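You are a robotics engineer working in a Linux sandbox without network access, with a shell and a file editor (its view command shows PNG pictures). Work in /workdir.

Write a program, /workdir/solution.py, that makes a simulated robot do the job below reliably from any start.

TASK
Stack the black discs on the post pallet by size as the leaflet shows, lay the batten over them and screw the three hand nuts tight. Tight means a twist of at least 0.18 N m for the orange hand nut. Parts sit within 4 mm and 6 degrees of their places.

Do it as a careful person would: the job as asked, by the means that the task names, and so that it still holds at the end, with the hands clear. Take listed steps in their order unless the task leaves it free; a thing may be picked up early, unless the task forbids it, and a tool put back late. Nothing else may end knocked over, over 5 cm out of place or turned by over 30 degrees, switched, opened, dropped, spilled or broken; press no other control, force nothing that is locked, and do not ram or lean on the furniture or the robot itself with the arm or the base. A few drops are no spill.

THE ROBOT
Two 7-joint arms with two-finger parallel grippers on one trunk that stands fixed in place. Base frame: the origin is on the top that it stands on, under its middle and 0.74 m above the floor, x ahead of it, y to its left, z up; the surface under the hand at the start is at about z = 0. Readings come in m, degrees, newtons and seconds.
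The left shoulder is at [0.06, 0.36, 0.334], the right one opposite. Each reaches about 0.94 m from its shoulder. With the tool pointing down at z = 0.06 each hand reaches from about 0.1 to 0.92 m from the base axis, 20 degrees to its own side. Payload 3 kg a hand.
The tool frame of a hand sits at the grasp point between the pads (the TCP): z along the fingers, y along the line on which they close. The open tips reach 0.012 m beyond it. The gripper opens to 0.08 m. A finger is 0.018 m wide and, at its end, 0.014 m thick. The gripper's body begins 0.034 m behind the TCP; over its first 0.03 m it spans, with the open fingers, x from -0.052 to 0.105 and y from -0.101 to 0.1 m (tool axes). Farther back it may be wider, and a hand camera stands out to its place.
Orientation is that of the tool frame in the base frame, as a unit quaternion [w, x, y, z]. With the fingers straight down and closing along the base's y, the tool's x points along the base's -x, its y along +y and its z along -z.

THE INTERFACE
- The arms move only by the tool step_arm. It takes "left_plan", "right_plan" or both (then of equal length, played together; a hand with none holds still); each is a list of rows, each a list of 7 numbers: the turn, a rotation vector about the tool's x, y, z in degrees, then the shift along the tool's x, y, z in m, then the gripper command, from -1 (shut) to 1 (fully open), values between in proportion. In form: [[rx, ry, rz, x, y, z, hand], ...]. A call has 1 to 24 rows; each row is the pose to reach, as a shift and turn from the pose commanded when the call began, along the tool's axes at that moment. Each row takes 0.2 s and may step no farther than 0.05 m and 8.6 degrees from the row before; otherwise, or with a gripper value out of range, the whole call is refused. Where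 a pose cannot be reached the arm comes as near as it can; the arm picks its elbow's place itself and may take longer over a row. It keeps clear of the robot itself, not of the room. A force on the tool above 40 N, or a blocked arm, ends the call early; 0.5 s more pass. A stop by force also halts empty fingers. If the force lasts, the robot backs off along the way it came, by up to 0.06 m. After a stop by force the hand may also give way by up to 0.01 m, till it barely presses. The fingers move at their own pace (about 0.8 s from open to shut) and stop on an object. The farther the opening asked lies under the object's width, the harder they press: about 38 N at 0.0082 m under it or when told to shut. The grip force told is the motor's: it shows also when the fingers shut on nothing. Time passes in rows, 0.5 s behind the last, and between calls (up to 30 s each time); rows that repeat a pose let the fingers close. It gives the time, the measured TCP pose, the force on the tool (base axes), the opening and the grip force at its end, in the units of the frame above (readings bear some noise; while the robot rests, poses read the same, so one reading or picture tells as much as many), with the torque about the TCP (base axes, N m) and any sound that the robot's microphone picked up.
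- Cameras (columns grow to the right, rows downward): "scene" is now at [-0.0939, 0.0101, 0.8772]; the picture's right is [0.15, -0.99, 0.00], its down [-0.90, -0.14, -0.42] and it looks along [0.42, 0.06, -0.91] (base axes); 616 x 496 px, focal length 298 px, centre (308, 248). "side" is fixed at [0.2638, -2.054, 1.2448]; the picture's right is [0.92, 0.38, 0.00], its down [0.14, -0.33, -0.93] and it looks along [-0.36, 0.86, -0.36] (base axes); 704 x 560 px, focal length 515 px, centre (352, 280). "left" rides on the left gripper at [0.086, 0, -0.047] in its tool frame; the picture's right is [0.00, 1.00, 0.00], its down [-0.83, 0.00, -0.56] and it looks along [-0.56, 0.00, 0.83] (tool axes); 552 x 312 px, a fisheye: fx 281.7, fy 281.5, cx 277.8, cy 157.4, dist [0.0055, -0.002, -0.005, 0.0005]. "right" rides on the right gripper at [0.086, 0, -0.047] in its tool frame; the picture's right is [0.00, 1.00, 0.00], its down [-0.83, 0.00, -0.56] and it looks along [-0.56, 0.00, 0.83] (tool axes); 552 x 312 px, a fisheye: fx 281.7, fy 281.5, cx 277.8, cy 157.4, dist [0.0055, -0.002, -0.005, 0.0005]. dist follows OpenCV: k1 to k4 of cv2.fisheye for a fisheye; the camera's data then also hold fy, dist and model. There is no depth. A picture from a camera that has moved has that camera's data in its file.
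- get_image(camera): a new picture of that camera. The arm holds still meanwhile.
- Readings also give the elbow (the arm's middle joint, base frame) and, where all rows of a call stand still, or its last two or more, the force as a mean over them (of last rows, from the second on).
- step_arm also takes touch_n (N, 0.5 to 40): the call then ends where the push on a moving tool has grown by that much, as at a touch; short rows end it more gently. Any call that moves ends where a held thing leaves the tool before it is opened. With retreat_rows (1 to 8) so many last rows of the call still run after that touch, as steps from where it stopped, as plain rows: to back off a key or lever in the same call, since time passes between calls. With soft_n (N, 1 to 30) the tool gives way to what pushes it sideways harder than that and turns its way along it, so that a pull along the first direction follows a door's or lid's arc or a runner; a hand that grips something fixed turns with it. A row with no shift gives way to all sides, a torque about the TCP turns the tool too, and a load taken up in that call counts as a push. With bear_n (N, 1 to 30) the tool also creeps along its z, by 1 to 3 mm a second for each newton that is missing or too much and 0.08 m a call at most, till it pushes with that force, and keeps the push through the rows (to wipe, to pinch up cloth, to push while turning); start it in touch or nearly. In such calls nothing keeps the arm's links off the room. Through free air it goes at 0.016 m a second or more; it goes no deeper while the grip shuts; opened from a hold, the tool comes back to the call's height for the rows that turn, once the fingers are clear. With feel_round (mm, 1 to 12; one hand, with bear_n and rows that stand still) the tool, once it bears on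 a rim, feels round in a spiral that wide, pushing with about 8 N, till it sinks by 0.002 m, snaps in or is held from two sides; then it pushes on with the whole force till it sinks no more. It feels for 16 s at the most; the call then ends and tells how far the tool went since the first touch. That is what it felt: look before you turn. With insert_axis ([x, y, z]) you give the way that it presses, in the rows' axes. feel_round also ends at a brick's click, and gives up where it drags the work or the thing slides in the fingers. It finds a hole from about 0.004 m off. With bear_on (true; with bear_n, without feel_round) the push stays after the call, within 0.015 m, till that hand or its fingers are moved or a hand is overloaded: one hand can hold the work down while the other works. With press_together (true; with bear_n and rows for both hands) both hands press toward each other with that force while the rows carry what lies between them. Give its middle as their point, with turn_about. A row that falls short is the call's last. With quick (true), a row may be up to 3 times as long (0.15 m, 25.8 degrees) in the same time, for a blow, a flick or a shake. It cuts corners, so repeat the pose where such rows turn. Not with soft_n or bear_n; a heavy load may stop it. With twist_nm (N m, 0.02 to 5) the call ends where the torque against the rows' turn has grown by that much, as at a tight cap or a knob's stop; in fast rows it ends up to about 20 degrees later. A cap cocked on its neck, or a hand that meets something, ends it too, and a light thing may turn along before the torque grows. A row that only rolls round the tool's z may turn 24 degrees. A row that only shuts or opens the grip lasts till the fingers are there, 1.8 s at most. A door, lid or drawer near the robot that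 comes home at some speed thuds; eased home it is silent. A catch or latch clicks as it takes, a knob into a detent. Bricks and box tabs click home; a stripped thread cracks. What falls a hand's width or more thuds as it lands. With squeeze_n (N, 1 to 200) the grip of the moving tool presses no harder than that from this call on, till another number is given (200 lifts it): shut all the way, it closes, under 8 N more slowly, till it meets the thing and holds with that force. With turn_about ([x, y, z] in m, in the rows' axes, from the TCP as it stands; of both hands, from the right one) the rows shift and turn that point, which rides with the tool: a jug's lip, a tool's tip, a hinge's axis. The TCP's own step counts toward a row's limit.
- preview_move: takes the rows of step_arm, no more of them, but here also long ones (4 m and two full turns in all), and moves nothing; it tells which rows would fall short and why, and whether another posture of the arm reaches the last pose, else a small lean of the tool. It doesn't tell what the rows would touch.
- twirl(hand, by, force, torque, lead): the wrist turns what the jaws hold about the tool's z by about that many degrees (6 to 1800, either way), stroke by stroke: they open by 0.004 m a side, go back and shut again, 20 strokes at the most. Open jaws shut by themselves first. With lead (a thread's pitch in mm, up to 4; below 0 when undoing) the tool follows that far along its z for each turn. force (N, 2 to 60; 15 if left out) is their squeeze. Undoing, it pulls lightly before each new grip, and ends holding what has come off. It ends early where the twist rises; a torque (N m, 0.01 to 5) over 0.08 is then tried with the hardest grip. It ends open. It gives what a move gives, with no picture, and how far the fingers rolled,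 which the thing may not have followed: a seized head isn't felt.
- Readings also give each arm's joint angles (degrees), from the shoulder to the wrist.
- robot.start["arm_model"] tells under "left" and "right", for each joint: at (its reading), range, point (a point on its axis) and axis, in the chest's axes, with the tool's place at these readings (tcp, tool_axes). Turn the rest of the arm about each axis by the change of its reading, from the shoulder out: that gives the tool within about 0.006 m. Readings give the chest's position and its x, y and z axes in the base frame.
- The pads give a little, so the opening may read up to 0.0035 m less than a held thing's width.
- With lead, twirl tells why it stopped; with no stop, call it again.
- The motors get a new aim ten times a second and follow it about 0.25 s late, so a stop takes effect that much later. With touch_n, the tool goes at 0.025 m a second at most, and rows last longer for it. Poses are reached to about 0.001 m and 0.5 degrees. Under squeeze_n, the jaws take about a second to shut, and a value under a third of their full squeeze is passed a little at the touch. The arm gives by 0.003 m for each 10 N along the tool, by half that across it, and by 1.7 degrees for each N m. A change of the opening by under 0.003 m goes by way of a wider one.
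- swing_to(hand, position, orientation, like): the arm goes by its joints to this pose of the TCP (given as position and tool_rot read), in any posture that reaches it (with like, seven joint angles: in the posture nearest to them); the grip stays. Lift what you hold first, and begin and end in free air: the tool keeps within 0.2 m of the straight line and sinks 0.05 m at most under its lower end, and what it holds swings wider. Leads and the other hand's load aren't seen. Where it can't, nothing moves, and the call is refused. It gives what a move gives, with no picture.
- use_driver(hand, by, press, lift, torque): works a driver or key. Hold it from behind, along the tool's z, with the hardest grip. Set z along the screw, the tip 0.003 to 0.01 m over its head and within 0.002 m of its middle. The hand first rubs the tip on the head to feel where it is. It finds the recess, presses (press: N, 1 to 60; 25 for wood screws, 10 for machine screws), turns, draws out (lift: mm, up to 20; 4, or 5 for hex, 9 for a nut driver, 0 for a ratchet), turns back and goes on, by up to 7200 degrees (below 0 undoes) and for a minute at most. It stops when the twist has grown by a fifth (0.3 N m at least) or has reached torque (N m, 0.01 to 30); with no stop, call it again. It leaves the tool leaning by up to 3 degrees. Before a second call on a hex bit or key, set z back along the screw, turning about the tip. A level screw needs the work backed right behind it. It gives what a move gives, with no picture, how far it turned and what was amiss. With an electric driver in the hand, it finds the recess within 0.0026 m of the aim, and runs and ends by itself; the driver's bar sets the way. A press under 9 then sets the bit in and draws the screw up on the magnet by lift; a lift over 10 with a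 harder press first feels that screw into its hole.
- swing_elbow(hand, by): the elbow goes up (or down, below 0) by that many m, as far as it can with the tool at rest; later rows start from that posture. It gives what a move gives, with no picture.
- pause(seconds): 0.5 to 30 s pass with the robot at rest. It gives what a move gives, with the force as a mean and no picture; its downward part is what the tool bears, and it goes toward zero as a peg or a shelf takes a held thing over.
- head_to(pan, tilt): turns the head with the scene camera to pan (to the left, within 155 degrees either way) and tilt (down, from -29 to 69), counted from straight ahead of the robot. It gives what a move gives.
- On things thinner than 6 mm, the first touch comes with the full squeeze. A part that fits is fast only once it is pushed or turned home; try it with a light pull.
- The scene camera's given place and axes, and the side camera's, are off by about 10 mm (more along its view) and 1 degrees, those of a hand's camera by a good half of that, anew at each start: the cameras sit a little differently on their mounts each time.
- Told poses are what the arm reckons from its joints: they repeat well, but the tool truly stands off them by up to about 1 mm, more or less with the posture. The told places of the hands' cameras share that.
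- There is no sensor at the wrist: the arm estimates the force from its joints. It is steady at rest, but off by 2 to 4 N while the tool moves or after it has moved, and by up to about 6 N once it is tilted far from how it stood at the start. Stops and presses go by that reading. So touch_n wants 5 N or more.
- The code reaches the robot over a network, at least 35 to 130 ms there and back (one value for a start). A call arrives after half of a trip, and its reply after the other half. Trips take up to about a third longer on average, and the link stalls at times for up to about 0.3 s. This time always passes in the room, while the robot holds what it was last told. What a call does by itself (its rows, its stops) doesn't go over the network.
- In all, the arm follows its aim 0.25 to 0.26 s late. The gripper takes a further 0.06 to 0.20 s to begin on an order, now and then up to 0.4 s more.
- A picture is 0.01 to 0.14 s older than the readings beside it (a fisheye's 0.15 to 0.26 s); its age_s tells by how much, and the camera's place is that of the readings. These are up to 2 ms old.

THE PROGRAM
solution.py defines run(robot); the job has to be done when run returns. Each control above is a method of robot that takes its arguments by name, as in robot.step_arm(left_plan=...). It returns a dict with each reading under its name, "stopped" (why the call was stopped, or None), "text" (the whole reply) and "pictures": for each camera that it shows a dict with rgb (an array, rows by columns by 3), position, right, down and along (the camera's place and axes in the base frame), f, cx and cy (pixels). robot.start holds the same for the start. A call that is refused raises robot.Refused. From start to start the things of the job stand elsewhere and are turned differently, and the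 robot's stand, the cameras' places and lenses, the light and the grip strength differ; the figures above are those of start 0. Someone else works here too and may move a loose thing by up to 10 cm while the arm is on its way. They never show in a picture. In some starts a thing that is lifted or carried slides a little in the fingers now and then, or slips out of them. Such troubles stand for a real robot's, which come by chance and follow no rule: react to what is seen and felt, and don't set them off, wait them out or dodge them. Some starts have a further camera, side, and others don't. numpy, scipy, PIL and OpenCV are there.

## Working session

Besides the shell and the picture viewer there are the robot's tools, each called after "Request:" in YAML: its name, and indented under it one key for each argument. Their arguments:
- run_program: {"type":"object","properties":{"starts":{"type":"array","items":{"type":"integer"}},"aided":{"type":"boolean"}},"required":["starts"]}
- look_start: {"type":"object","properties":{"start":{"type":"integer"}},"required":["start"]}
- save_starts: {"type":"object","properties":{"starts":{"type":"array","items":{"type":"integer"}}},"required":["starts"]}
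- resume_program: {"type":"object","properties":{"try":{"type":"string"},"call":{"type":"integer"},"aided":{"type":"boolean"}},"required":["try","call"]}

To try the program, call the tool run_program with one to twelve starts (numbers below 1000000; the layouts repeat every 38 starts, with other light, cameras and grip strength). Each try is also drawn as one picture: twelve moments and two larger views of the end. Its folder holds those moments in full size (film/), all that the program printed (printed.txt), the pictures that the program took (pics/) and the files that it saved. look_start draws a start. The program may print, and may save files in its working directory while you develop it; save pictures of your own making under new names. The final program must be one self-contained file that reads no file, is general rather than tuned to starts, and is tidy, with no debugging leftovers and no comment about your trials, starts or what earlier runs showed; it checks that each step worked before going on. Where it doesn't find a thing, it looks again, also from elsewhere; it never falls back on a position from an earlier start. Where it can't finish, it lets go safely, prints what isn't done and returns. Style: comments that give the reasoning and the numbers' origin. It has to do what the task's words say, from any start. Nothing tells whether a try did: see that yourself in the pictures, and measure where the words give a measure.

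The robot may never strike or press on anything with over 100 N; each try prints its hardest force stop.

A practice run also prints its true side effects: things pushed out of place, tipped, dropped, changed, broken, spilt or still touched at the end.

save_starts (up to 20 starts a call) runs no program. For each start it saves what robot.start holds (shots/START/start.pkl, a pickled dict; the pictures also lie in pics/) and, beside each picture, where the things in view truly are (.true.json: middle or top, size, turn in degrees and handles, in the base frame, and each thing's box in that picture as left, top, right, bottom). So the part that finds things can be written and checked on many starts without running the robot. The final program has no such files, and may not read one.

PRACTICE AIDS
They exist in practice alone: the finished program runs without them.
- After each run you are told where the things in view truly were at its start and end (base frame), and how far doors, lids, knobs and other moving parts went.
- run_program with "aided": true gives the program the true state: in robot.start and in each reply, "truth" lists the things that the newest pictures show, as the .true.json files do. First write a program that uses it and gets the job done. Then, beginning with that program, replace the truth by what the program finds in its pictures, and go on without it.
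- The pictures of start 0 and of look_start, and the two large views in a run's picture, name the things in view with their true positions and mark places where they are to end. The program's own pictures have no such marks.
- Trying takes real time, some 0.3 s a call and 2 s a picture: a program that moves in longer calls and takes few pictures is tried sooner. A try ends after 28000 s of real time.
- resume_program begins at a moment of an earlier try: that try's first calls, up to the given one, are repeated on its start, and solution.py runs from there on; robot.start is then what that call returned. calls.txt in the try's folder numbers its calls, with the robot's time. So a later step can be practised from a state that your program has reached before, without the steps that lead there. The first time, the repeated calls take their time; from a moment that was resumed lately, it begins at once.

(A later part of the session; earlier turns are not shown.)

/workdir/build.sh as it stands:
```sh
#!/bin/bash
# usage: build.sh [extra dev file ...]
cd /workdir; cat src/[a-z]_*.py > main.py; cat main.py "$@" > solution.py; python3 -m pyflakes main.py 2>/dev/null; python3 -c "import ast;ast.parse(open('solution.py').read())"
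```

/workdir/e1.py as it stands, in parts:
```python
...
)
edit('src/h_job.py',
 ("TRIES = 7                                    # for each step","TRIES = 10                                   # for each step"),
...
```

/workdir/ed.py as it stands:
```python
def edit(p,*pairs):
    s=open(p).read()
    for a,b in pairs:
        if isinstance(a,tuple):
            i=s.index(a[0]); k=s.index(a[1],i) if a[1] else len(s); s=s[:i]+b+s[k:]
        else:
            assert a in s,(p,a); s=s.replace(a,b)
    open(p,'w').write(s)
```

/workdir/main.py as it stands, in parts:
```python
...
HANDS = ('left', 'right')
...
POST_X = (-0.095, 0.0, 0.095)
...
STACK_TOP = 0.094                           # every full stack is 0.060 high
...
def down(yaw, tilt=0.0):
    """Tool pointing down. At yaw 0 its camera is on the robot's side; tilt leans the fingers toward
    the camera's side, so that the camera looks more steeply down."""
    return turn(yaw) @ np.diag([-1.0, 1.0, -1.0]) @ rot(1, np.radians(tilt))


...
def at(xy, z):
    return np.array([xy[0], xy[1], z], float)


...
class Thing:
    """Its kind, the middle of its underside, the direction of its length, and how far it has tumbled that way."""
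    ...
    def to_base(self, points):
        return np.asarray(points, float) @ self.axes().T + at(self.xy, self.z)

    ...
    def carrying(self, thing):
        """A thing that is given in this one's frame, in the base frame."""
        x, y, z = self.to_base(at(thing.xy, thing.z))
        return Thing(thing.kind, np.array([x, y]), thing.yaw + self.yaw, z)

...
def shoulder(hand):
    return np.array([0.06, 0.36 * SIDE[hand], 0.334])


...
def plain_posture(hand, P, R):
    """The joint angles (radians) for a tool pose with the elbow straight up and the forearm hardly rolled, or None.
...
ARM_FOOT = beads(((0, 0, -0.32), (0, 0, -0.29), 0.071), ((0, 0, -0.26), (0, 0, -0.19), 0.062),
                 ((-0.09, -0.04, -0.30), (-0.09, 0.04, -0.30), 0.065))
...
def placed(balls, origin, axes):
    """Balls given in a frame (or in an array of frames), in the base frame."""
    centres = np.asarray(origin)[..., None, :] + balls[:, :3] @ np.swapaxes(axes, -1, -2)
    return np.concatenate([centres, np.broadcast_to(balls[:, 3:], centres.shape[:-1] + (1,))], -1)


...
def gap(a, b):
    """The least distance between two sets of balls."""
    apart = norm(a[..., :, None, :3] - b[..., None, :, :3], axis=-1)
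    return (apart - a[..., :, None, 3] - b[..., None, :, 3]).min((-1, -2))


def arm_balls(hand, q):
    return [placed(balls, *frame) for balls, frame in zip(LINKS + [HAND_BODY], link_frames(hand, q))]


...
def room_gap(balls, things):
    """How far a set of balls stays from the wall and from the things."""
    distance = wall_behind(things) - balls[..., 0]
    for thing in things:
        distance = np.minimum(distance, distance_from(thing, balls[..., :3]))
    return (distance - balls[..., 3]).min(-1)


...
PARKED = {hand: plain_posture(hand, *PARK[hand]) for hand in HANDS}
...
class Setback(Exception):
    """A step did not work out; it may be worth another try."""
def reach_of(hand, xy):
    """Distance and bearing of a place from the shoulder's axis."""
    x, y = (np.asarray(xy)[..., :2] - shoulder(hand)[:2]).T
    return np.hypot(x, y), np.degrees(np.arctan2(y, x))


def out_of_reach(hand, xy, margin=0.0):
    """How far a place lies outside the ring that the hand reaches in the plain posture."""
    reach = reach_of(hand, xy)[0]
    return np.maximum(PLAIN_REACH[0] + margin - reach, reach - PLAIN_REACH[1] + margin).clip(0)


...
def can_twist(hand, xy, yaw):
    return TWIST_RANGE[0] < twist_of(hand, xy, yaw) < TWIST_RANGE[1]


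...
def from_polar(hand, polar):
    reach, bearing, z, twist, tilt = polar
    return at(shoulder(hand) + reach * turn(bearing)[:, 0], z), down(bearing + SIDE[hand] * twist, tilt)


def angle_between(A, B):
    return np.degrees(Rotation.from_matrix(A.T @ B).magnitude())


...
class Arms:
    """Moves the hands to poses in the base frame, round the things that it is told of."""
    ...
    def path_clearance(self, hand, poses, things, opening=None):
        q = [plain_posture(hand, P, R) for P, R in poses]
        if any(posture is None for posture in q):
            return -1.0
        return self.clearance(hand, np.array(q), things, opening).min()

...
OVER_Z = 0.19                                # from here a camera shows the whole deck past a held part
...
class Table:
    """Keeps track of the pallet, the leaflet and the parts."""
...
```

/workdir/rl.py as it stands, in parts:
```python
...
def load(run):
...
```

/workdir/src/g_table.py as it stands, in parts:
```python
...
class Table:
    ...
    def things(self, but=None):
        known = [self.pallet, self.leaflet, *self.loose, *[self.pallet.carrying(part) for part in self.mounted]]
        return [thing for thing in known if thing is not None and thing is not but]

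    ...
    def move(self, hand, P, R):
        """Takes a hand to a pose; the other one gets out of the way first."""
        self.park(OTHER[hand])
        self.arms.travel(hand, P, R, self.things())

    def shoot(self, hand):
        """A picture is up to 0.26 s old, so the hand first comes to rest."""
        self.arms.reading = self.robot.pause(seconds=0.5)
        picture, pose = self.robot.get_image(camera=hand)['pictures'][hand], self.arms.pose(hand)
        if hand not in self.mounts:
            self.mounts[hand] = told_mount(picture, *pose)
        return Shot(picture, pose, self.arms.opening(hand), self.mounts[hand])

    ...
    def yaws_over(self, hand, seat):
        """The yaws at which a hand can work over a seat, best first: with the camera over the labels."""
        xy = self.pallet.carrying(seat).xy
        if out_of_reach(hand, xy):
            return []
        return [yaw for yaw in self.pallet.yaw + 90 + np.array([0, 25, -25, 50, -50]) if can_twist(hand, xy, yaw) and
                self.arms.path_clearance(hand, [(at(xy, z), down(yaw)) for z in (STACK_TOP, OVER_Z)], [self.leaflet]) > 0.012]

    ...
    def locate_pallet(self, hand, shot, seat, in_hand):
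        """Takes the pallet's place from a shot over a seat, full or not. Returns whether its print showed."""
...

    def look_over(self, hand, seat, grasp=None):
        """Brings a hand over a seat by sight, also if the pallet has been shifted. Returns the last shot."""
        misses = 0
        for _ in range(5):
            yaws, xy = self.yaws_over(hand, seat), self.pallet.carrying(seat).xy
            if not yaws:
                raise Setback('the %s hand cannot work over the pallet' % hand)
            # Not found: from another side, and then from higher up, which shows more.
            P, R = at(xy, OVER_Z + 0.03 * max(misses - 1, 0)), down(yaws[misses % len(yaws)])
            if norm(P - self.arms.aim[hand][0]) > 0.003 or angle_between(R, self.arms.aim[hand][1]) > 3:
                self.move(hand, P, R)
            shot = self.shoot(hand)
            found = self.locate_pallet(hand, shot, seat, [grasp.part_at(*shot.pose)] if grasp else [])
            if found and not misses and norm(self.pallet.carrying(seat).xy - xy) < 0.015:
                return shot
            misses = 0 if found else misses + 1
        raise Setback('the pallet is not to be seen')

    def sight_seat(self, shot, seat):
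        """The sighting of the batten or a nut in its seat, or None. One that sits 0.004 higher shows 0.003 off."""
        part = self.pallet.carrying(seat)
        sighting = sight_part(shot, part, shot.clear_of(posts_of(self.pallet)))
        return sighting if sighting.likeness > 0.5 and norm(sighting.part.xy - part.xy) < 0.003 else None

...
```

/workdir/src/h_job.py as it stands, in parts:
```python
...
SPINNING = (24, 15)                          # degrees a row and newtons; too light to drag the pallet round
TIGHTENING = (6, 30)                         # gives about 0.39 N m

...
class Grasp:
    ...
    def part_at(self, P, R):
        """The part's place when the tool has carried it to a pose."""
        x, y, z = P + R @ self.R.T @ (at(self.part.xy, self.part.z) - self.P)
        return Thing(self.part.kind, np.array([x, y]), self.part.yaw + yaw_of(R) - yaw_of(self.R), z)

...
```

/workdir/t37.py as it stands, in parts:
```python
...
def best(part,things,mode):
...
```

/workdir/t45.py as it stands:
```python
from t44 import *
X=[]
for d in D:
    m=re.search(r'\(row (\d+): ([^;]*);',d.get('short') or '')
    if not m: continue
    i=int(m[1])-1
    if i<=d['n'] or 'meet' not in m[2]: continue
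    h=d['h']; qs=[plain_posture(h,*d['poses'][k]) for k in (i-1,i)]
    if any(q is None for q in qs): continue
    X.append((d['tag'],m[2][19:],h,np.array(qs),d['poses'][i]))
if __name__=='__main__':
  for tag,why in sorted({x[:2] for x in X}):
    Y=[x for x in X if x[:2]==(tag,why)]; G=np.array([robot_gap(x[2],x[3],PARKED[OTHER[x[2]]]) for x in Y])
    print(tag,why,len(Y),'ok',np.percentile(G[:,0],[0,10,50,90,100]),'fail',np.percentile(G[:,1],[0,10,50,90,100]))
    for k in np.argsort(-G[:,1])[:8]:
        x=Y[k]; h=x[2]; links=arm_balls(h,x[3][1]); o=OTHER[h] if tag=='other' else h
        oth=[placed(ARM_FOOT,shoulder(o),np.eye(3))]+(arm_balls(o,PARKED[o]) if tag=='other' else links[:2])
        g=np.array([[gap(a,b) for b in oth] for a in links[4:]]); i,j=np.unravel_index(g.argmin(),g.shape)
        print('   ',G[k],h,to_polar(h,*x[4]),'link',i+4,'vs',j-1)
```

```bash
cd /workdir; cat > t51.py <<'E'
from main import *
import pickle
np.set_printoptions(precision=3,suppress=True,linewidth=200)
W=pickle.load(open('world.pkl','rb'))
class R0:
    Refused=KeyError
    start=pickle.load(open('shots/0/start.pkl','rb'))
a=Arms(R0())
if __name__=='__main__':
  for n in range(38):
    T=[Thing(k,xy.copy(),y) for k,xy,y in W[n]]; pal,leaf=T[:2]; out=[]
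    for x in POST_X:
        xy=pal.to_base([x,0,0])[:2]; best=[]
        for h in HANDS:
            c=[a.path_clearance(h,[(at(xy,z),down(yaw)) for z in (STACK_TOP,OVER_Z)],[leaf]) if can_twist(h,xy,yaw) and not out_of_reach(h,xy) else -1 for yaw in pal.yaw+90+np.array([0,25,-25,50,-50])]
            best.append(max(c))
            if n==12: print('   ',x,h,np.array(c),np.round(reach_of(h,xy),2))
        out.append(best)
    out=np.array(out); print(n,pal.xy,round(pal.yaw),'worst seat %.3f'%out.max(1).min(),end=' | ' if n%3<2 else '\n')
E
python3 t51.py
```

```text
0 [0.418 0.099] -82 worst seat 0.119 | 1 [ 0.364 -0.002] -85 worst seat 0.103 | 2 [0.416 0.097] -76 worst seat 0.121
3 [0.379 0.1  ] -90 worst seat 0.107 | 4 [0.376 0.121] -90 worst seat 0.112 | 5 [ 0.456 -0.022] -88 worst seat 0.102
6 [0.42  0.095] -109 worst seat 0.100 | 7 [0.395 0.137] -88 worst seat 0.121 | 8 [0.422 0.093] -89 worst seat 0.098
9 [0.382 0.073] 59 worst seat 0.094 | 10 [ 0.401 -0.179] -88 worst seat 0.131 | 11 [0.363 0.013] -96 worst seat 0.106
    -0.095 left [-1 -1 -1 -1 -1] [  0.23 -16.53]
    -0.095 right [ 0.011  0.012  0.008  0.009 -1.   ] [ 0.69 71.41]
    0.0 left [-1 -1 -1 -1 -1] [  0.27 -36.06]
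    0.0 right [ 0.074  0.074  0.067  0.068 -1.   ] [ 0.6  68.52]
    0.095 left [0.055 0.055 0.055 0.055 0.055] [  0.34 -49.22]
    0.095 right [ 0.117  0.117  0.117  0.117 -1.   ] [ 0.51 64.64]
12 [0.28 0.2 ] -90 worst seat 0.012 | 13 [ 0.426 -0.186] -87 worst seat 0.111 | 14 [0.38  0.003] -94 worst seat 0.107
15 [0.424 0.203] -105 worst seat 0.115 | 16 [0.396 0.097] -91 worst seat 0.110 | 17 [0.36  0.145] -91 worst seat 0.105
18 [0.373 0.074] -85 worst seat 0.112 | 19 [0.424 0.098] -73 worst seat 0.111 | 20 [0.423 0.015] -91 worst seat 0.109
21 [0.43 0.08] -92 worst seat 0.121 | 22 [0.401 0.081] -101 worst seat 0.110 | 23 [0.364 0.022] -80 worst seat 0.108
24 [0.33 0.15] -90 worst seat 0.083 | 25 [0.379 0.151] -90 worst seat 0.108 | 26 [ 0.302 -0.084] -91 worst seat 0.094
27 [0.38 0.1 ] -90 worst seat 0.108 | 28 [0.391 0.132] -84 worst seat 0.120 | 29 [0.384 0.091] -90 worst seat 0.108
30 [0.425 0.02 ] 81 worst seat 0.065 | 31 [0.413 0.233] -99 worst seat 0.067 | 32 [ 0.405 -0.108] -85 worst seat 0.113
33 [0.366 0.035] -91 worst seat 0.099 | 34 [0.38 0.2 ] -90 worst seat 0.077 | 35 [0.361 0.006] -91 worst seat 0.104
36 [0.393 0.219] -96 worst seat 0.083 | 37 [0.371 0.209] -95 worst seat 0.071 | 
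```

View /workdir/runs/035_start126/film.png

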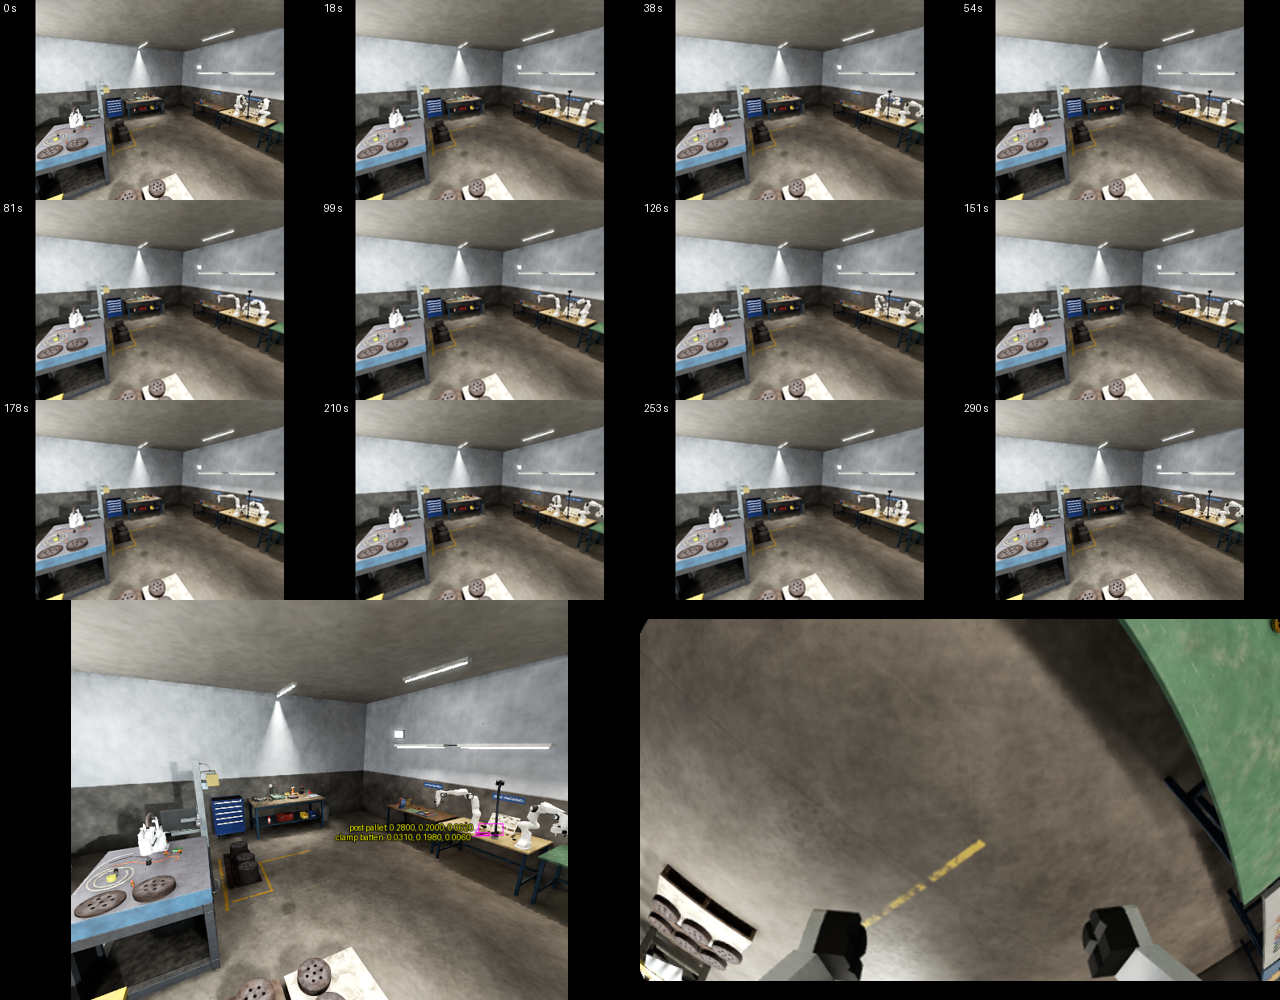

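```bash
cd /workdir && cat > t52.py <<'E'
from t51 import *
T=[Thing(k,xy.copy(),y) for k,xy,y in W[12]]; pal,leaf=T[:2]; xy=pal.to_base([POST_X[0],0,0])[:2]; h='right'; o='left'
oth=[placed(ARM_FOOT,shoulder(o),np.eye(3))]+arm_balls(o,PARKED[o])
for z in (STACK_TOP,0.122,OVER_Z):
  for tw in range(-185,96,40):
    q=plain_posture(h,*from_polar(h,(*reach_of(h,xy),z,tw,0))); L=arm_balls(h,q)
    g=np.array([[gap(a_,b) for b in oth] for a_ in L[2:]]); i,j=np.unravel_index(g.argmin(),g.shape)
    print(z,tw,'%.3f link %d vs %d'%(g.min(),i+2,j-1),'col %.3f'%g[:,:2].min(),'leaf %.3f'%room_gap(np.concatenate(L[2:]),[leaf]),end=' | ')
  print()
E
python3 t52.py; python3 t45.py | grep -v "^   " ; ls -d runs/*start12 runs/*start50 runs/*start88 2>/dev/null; for r in runs/029_start12 runs/031_start12; do grep PRINT $r/out.txt | cut -c1-170; done
```

```text
0.094 -185 0.062 link 6 vs 0 col 0.062 leaf 0.120 | 0.094 -145 0.065 link 4 vs 1 col 0.071 leaf 0.132 | 0.094 -105 0.065 link 4 vs 1 col 0.071 leaf 0.115 | 0.094 -65 0.065 link 4 vs 1 col 0.071 leaf 0.136 | 0.094 -25 0.065 link 4 vs 1 col 0.071 leaf 0.118 | 0.094 15 0.065 link 4 vs 1 col 0.065 leaf 0.130 | 0.094 55 0.061 link 6 vs 0 col 0.061 leaf 0.164 | 0.094 95 0.062 link 6 vs -1 col 0.062 leaf 0.164 | 
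0.122 -185 0.058 link 6 vs 0 col 0.058 leaf 0.129 | 0.122 -145 0.062 link 4 vs 1 col 0.072 leaf 0.141 | 0.122 -105 0.062 link 4 vs 1 col 0.074 leaf 0.125 | 0.122 -65 0.062 link 4 vs 1 col 0.074 leaf 0.146 | 0.122 -25 0.062 link 4 vs 1 col 0.072 leaf 0.128 | 0.122 15 0.059 link 6 vs 0 col 0.059 leaf 0.139 | 0.122 55 0.057 link 6 vs 0 col 0.057 leaf 0.173 | 0.122 95 0.060 link 6 vs 0 col 0.060 leaf 0.174 | 
0.19 -185 0.053 link 6 vs 0 col 0.053 leaf 0.152 | 0.19 -145 0.058 link 6 vs 0 col 0.058 leaf 0.165 | 0.19 -105 0.073 link 4 vs 1 col 0.088 leaf 0.148 | 0.19 -65 0.073 link 4 vs 1 col 0.088 leaf 0.169 | 0.19 -25 0.069 link 6 vs 0 col 0.069 leaf 0.151 | 0.19 15 0.048 link 6 vs 0 col 0.048 leaf 0.162 | 0.19 55 0.050 link 6 vs 0 col 0.050 leaf 0.197 | 0.19 95 0.049 link 6 vs 0 col 0.049 leaf 0.197 | 
other the other arm 70 ok [-0.051 -0.037 -0.025 -0.012  0.006] fail [-0.059 -0.046 -0.034 -0.021 -0.001]
other the robot's body 102 ok [-0.049 -0.019 -0.001  0.006  0.01 ] fail [-0.048 -0.027 -0.01  -0.004  0.002]
own the robot's body 89 ok [-0.029 -0.009  0.009  0.021  0.034] fail [-0.037 -0.015  0.002  0.015  0.026]
runs/004_start12
runs/007_start12
runs/026_start12
runs/027_start12
runs/029_start12
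runs/031_start12
5 0 PRINT find the pallet and the parts: the right hand did not get through (stopped (right hand): the force on the tool passed its limit at 40 N (the readings are from a
8 0 PRINT find the pallet and the parts: the right hand did not get through (stopped (right hand): the force on the tool passed its limit at 40 N (the readings are from a
9 0 PRINT find the pallet and the parts: the right hand did not get through (stopped (right hand): the force on the tool passed its limit at 40 N (the readings are from a
10 0 PRINT find the pallet and the parts: the right hand did not get through (stopped (right hand): the force on the tool passed its limit at 40 N (the readings are from 
117 224 PRINT put on large disc 1: it is no longer where it was
259 466 PRINT put on large disc 3: it slipped from the fingers
386 689 PRINT put on medium disc 2: the right hand did not get through (stopped in row 5 (right hand): the held thing left the tool; the commanded pose is now the measure
647 1099 PRINT put on small disc 5: it has slid in the fingers
756 1268 PRINT put on the nut on the large post: the left hand did not get through (stopped (left hand): the held thing left the tool; the commanded pose is now the measu
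758 1268 PRINT put on the nut on the large post: the left hand did not get through (stopped (left hand): the force on the tool passed its limit at 40 N (the readings are 
759 1268 PRINT put on the nut on the large post: the left hand did not get through (stopped (left hand): the arm was blocked; the commanded pose is now the measured one)
760 1268 PRINT put on the nut on the large post: the left hand did not get through (stopped (left hand): the arm was blocked; the commanded pose is now the measured one)
761 1268 PRINT put on the nut on the large post: the left hand did not get through (stopped (left hand): the arm was blocked; the commanded pose is now the measured one)
762 1268 PRINT put on the nut on the large post: the left hand did not get through (stopped (left hand): the arm was blocked; the commanded pose is now the measured one)
763 1268 PRINT put on the nut on the large post: the left hand did not get through (stopped (left hand): the arm was blocked; the commanded pose is now the measured one)
764 1268 PRINT clear the hands: the left hand did not get through (stopped (left hand): the arm was blocked; the commanded pose is now the measured one)
765 1268 PRINT clear the hands: the left hand did not get through (stopped (left hand): the arm was blocked (hand on something outside); the commanded pose is now the mea
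766 1268 PRINT clear the hands: the left hand did not get through (stopped (left hand): the arm was blocked (hand on something outside); the commanded pose is now the mea
768 1268 PRINT Not done: put on the nut on the large post, and the 8 steps after it.
90 158 PRINT large disc 1: the right hand did not get through (stopped (right hand): the held thing left the tool; the commanded pose is now the measured one)
437 765 PRINT small disc 1: DROP [('small ', [0.145, 0.001, 0.04], 0)]
569 977 PRINT small disc 4: DROP [('small ', [0.115, 0.148, 0.006], 0)]
610 1041 PRINT small disc 4: no free way for the left hand
650 1110 PRINT small disc 4: no free way for the right hand
694 1187 PRINT small disc 4: no free way for the right hand
735 1256 PRINT small disc 4: no free way for the left hand
781 1336 PRINT small disc 4: no free way for the left hand
821 1405 PRINT small disc 4: no free way for the right hand
821 1405 PRINT False
```

```bash
cd /workdir && ls runs/035_start130 | head; wc -l runs/035_start130/calls.txt; sed -n '1,3p' runs/035_start130/calls.txt | cut -c1-200; grep -n get_image runs/035_start130/calls.txt | sed -n '60,110p' | cut -c1-60 | tr '\n' ';' | cut -c1-2500; ls runs/035_start130/pics | wc -l; ls runs/035_start130/pics | sed -n '120,130p'; cat mont.py
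```

```text
calls.txt
film
film.png
pics
printed.txt
solution.py
725 runs/035_start130/calls.txt
1 1.4 s step_arm
2 3.0 s step_arm
3 4.2 s step_arm
364:364 538.0 s get_image;371:371 548.3 s get_image;381:381 567.5 s get_image;389:389 577.3 s get_image;396:396 587.1 s get_image;401:401 592.9 s get_image;411:411 603.5 s get_image;414:414 607.4 s get_image;417:417 611.2 s get_image;420:420 616.5 s get_image;423:423 622.1 s get_image;435:435 642.2 s get_image;439:439 648.7 s get_image;442:442 652.7 s get_image;445:445 656.1 s get_image;448:448 660.1 s get_image;455:455 673.6 s get_image;458:458 677.6 s get_image;461:461 681.0 s get_image;464:464 685.0 s get_image;468:468 690.4 s get_image;476:476 700.3 s get_image;486:486 716.1 s get_image;491:491 721.1 s get_image;501:501 731.2 s get_image;508:508 739.8 s get_image;518:518 762.9 s get_image;542:542 807.2 s get_image;550:550 816.7 s get_image;557:557 825.5 s get_image;566:566 846.9 s get_image;582:582 872.0 s get_image;590:590 881.1 s get_image;600:600 892.4 s get_image;603:603 896.3 s get_image;631:631 984.1 s get_image;659:659 1069.7 s get_image;686:686 1154.8 s get_image;696:696 1178.3 s get_image;699:699 1181.2 s get_image;708:708 1203.2 s get_image;711:711 1206.1 s get_image;720:720 1228.3 s get_image;
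212
380_left.png
388_left.json
388_left.png
396_left.json
396_left.png
400_left.json
400_left.png
408_left.json
408_left.png
416_left.json
416_left.png
import sys, numpy as np, cv2
from PIL import Image
out,cols,scale=sys.argv[1],int(sys.argv[2]),float(sys.argv[3])
ims=[]
for f in sys.argv[4:]:
    im=np.array(Image.open(f).convert('RGB')); im=cv2.resize(im,(int(552*scale),int(312*scale)),interpolation=cv2.INTER_CUBIC if scale>1 else cv2.INTER_AREA)
    cv2.putText(im,f.split('/')[-1][:-4],(3,12),0,0.45,(255,255,0),1); ims.append(im)
while len(ims)%cols: ims.append(ims[0]*0)
Image.fromarray(np.vstack([np.hstack(ims[i:i+cols]) for i in range(0,len(ims),cols)])).save(out)
```

```bash
cd /workdir && ls runs/035_start130/pics/*.png | sed -n '64,76p' | xargs -n1 basename | tr '\n' ' '; python3 mont.py m.png 3 0.8 $(ls runs/035_start130/pics/*.png | sed -n '64,75p')
```

```text
408_left.png 416_left.png 426_right.png 435_right.png 442_right.png 447_right.png 458_right.png 461_right.png 464_right.png 467_right.png 470_right.png 483_right.png 487_right.png 
```

View /workdir/m.png

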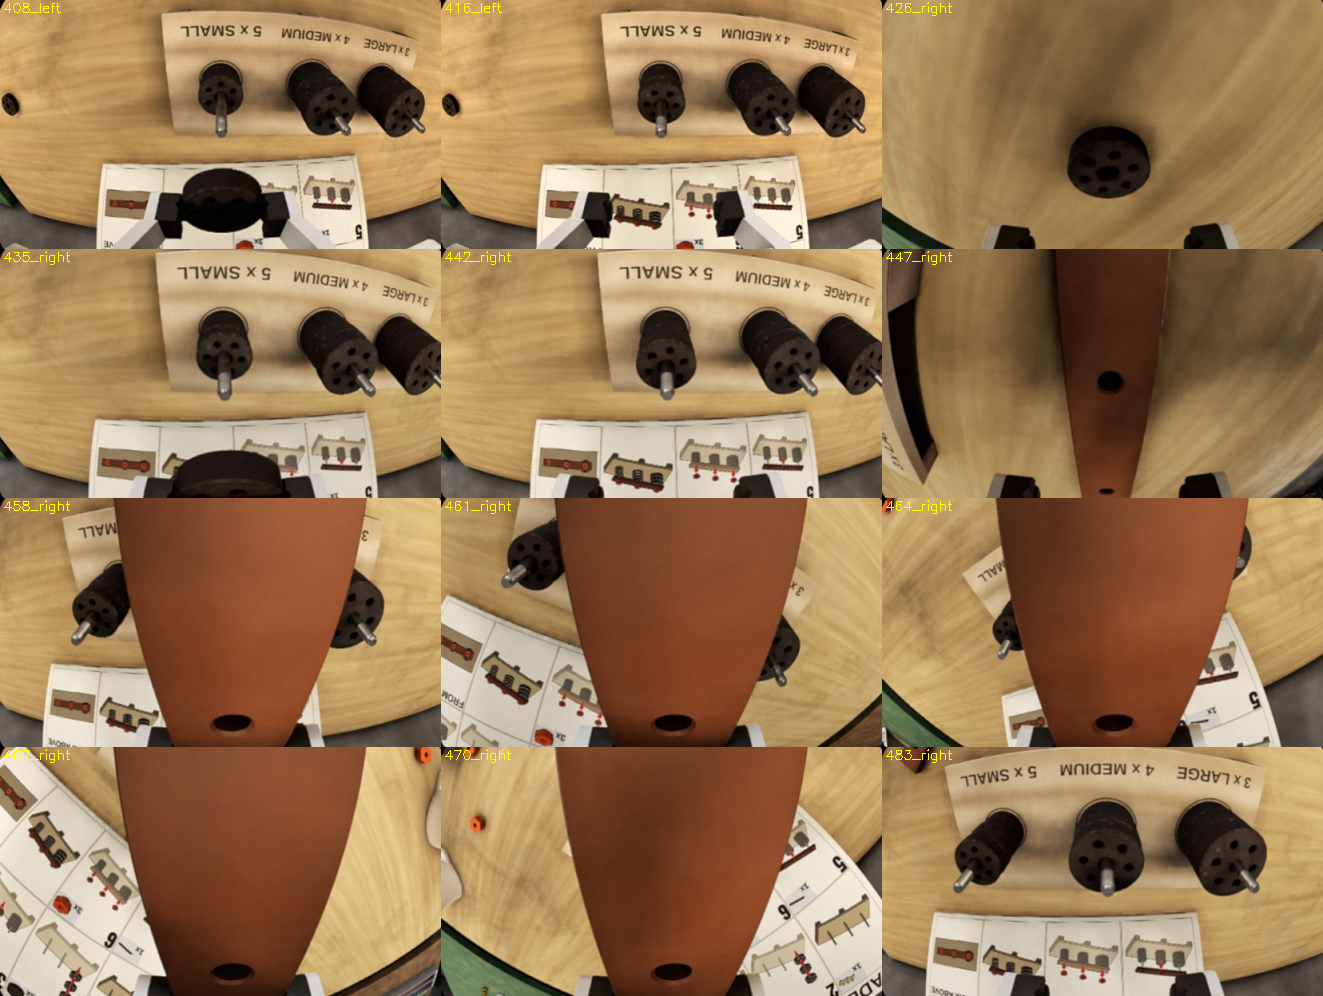

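```bash
cd /workdir; python3 mont.py m.png 4 0.6 $(ls runs/035_start127/pics/*.png | tail -16); grep get_image runs/035_start127/calls.txt | tail -16 | cut -d' ' -f1,2 | tr '\n' ';'
```

```text
557 834.8;567 854.6;572 860.7;588 882.7;596 891.6;603 900.4;606 903.3;633 983.2;660 1062.0;690 1143.9;699 1165.1;702 1167.9;711 1188.1;720 1208.3;723 1213.0;732 1233.8;
```

View /workdir/m.png

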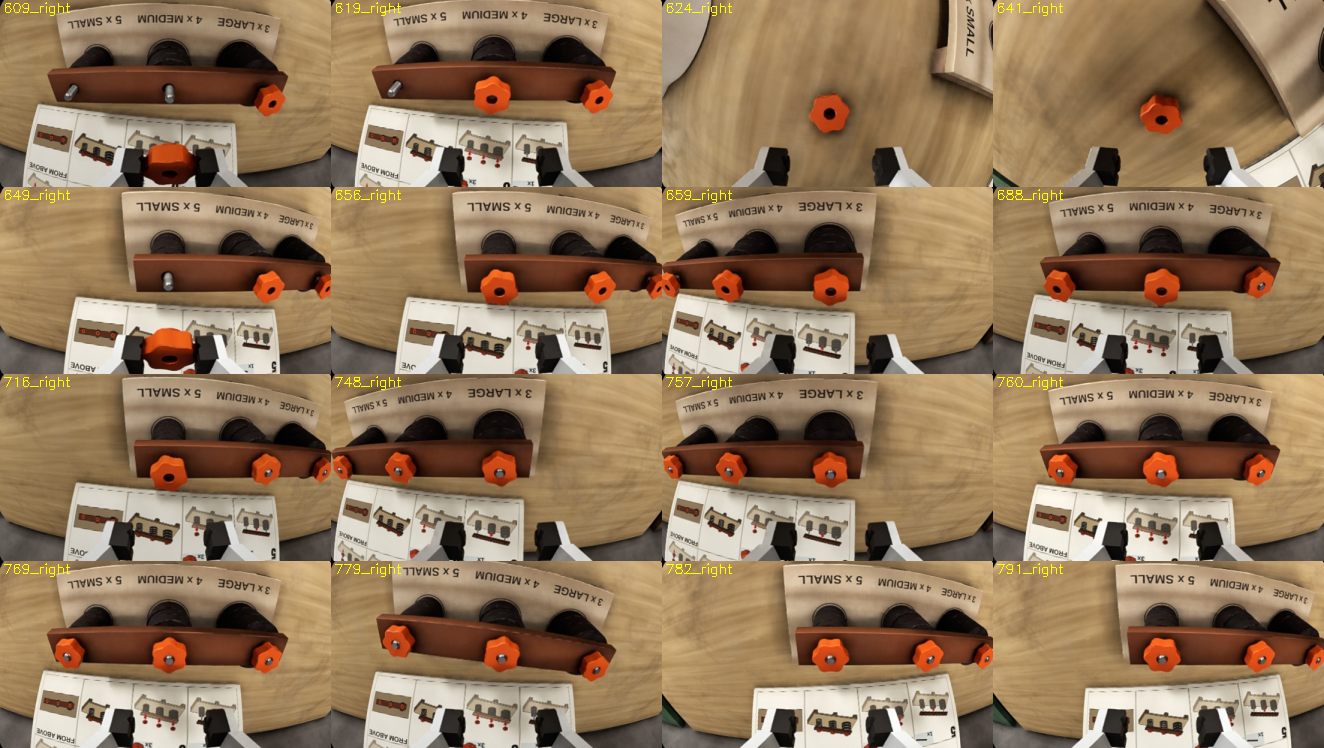

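```bash
cd /workdir && cat > e2.py <<'E'
from ed import edit
edit('src/g_table.py',
 ("for z in (STACK_TOP, OVER_Z)], [self.leaflet]) > 0.012]","for z in (STACK_TOP, OVER_Z)], [self.leaflet]) > 0.004]"),
 (("    def look_over(self","    def sight_seat("),
'''    def views_of_seat(self, hand, seat):
        """Poses for a look at a seat: from straight over it; from either side, past a held batten;
        and turned and from higher up, which shows more."""
        yaws, xy = self.yaws_over(hand, seat), self.pallet.carrying(seat).xy
        if not yaws:
            raise Setback('the %s hand cannot work over the pallet' % hand)
        poses = [(at(xy, OVER_Z + higher) + aside * down(yaw)[:, 1], down(yaw))
                 for yaw, higher, aside in zip(yaws[:1] * 2 + yaws * 3, (0, 0, 0, 0.03, 0.06), (0, 0.07, -0.07, 0, 0))]
        return poses[:1] + [pose for pose in poses[1:] if self.arms.path_clearance(hand, [pose], self.things()) > 0.01]

    def look_over(self, hand, seat, grasp=None):
        """Brings a hand over a seat by sight, also if the pallet has been shifted. Returns the last shot."""
        misses = 0
        for _ in range(7):
            poses, xy = self.views_of_seat(hand, seat), self.pallet.carrying(seat).xy
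            P, R = poses[misses % len(poses)]
            if norm(P - self.arms.aim[hand][0]) > 0.003 or angle_between(R, self.arms.aim[hand][1]) > 3:
                self.move(hand, P, R)
            shot = self.shoot(hand)
            found = self.locate_pallet(hand, shot, seat, [grasp.part_at(*shot.pose)] if grasp else [])
            if found and (grasp or not misses) and norm(self.pallet.carrying(seat).xy - xy) < 0.015:
                return shot
            misses = 0 if found else misses + 1
        raise Setback('the pallet is not to be seen')

'''))
edit('src/h_job.py',
 ("TIGHTENING = (6, 30)                         # gives about 0.39 N m","TIGHTENING = (6, 26)                         # gives about 0.34 N m; much more would turn the whole pallet"))
E
python3 e2.py && ./build.sh && grep -h -B1 -A1 "slide.*batten" runs/03[24]_*/out.txt | grep locate | awk '{print $5}' | sort | tr '\n' ' '; T=7 python3 fake.py 0 0 12 26 | cut -c1-250 &  T=7 python3 fake.py 1 5 12 26 | cut -c1-250; wait
```

```text
0.94 0.96 0.96 0.96 0.96 0.97 0.97 0.97 0.97 0.97 0.97 0.97 0.97 0.97 0.97 0.97 0.97 0.97 0.97 0.98 0.98 0.98 0.98 0.98 0.98 0.98 0.98 0.98 0.98 0.98 0.98 0.98 0.98 0.98 0.98 0.98 0.98 0.98 0.98 0.99 0.99 0.99 0.99 0.99 12 sim 1266 calls 597 pics 83 cpu 54 on 16 [2200 2200 2200] room 0.009 robot swing t=971[0.279 0.295 0.182] lL0 lL15 mL15 mL0 mR15 sL15 bR30 nL55 nR-15 nR-25 | Done.
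26 sim 1215 calls 573 pics 82 cpu 39 on 16 [2200 2200 2200] room 0.006 tips row t=877[0.34  0.12  0.018] lL40 mL15 mR0 mR55 sR15 sR0 sR0 sL30 nR30 | Done.
12 sim 1326 calls 623 pics 93 cpu 57 on 16 [2200 2200 2200] room 0.006 tips row t=540[0.239 0.019 0.017] lL0 lL15 mL15 DROP mR15 sL15 bR30 nL55 nR-15 nR-25 | medium disc 3: it is no longer where it was / Done.
26 sim 1182 calls 559 pics 82 cpu 36 on 16 [2200 2200 2200] room 0.006 tips row t=844[0.34  0.12  0.018] MOVE-b lL40 mL15 mR0 mR55 sR15 sR0 sR0 sL30 nR30 | Done.
```

```bash
cd /workdir && cat > dev_aside.py <<'E'

_lo=Table.look_over
def _look_over(t,hand,seat,grasp=None):
    if grasp and seat.kind=='batten':
        was=t.pallet
        for P,R in t.views_of_seat(hand,seat)[1:3]:
            t.move(hand,P,R); sh=t.shoot(hand); t.locate_pallet(hand,sh,seat,[grasp.part_at(*sh.pose)]); t.pallet=was
    return _lo(t,hand,seat,grasp)
Table.look_over=_look_over
E
./build.sh dev_log.py dev_aside.py dev_run.py
```

```text
(no output)
```

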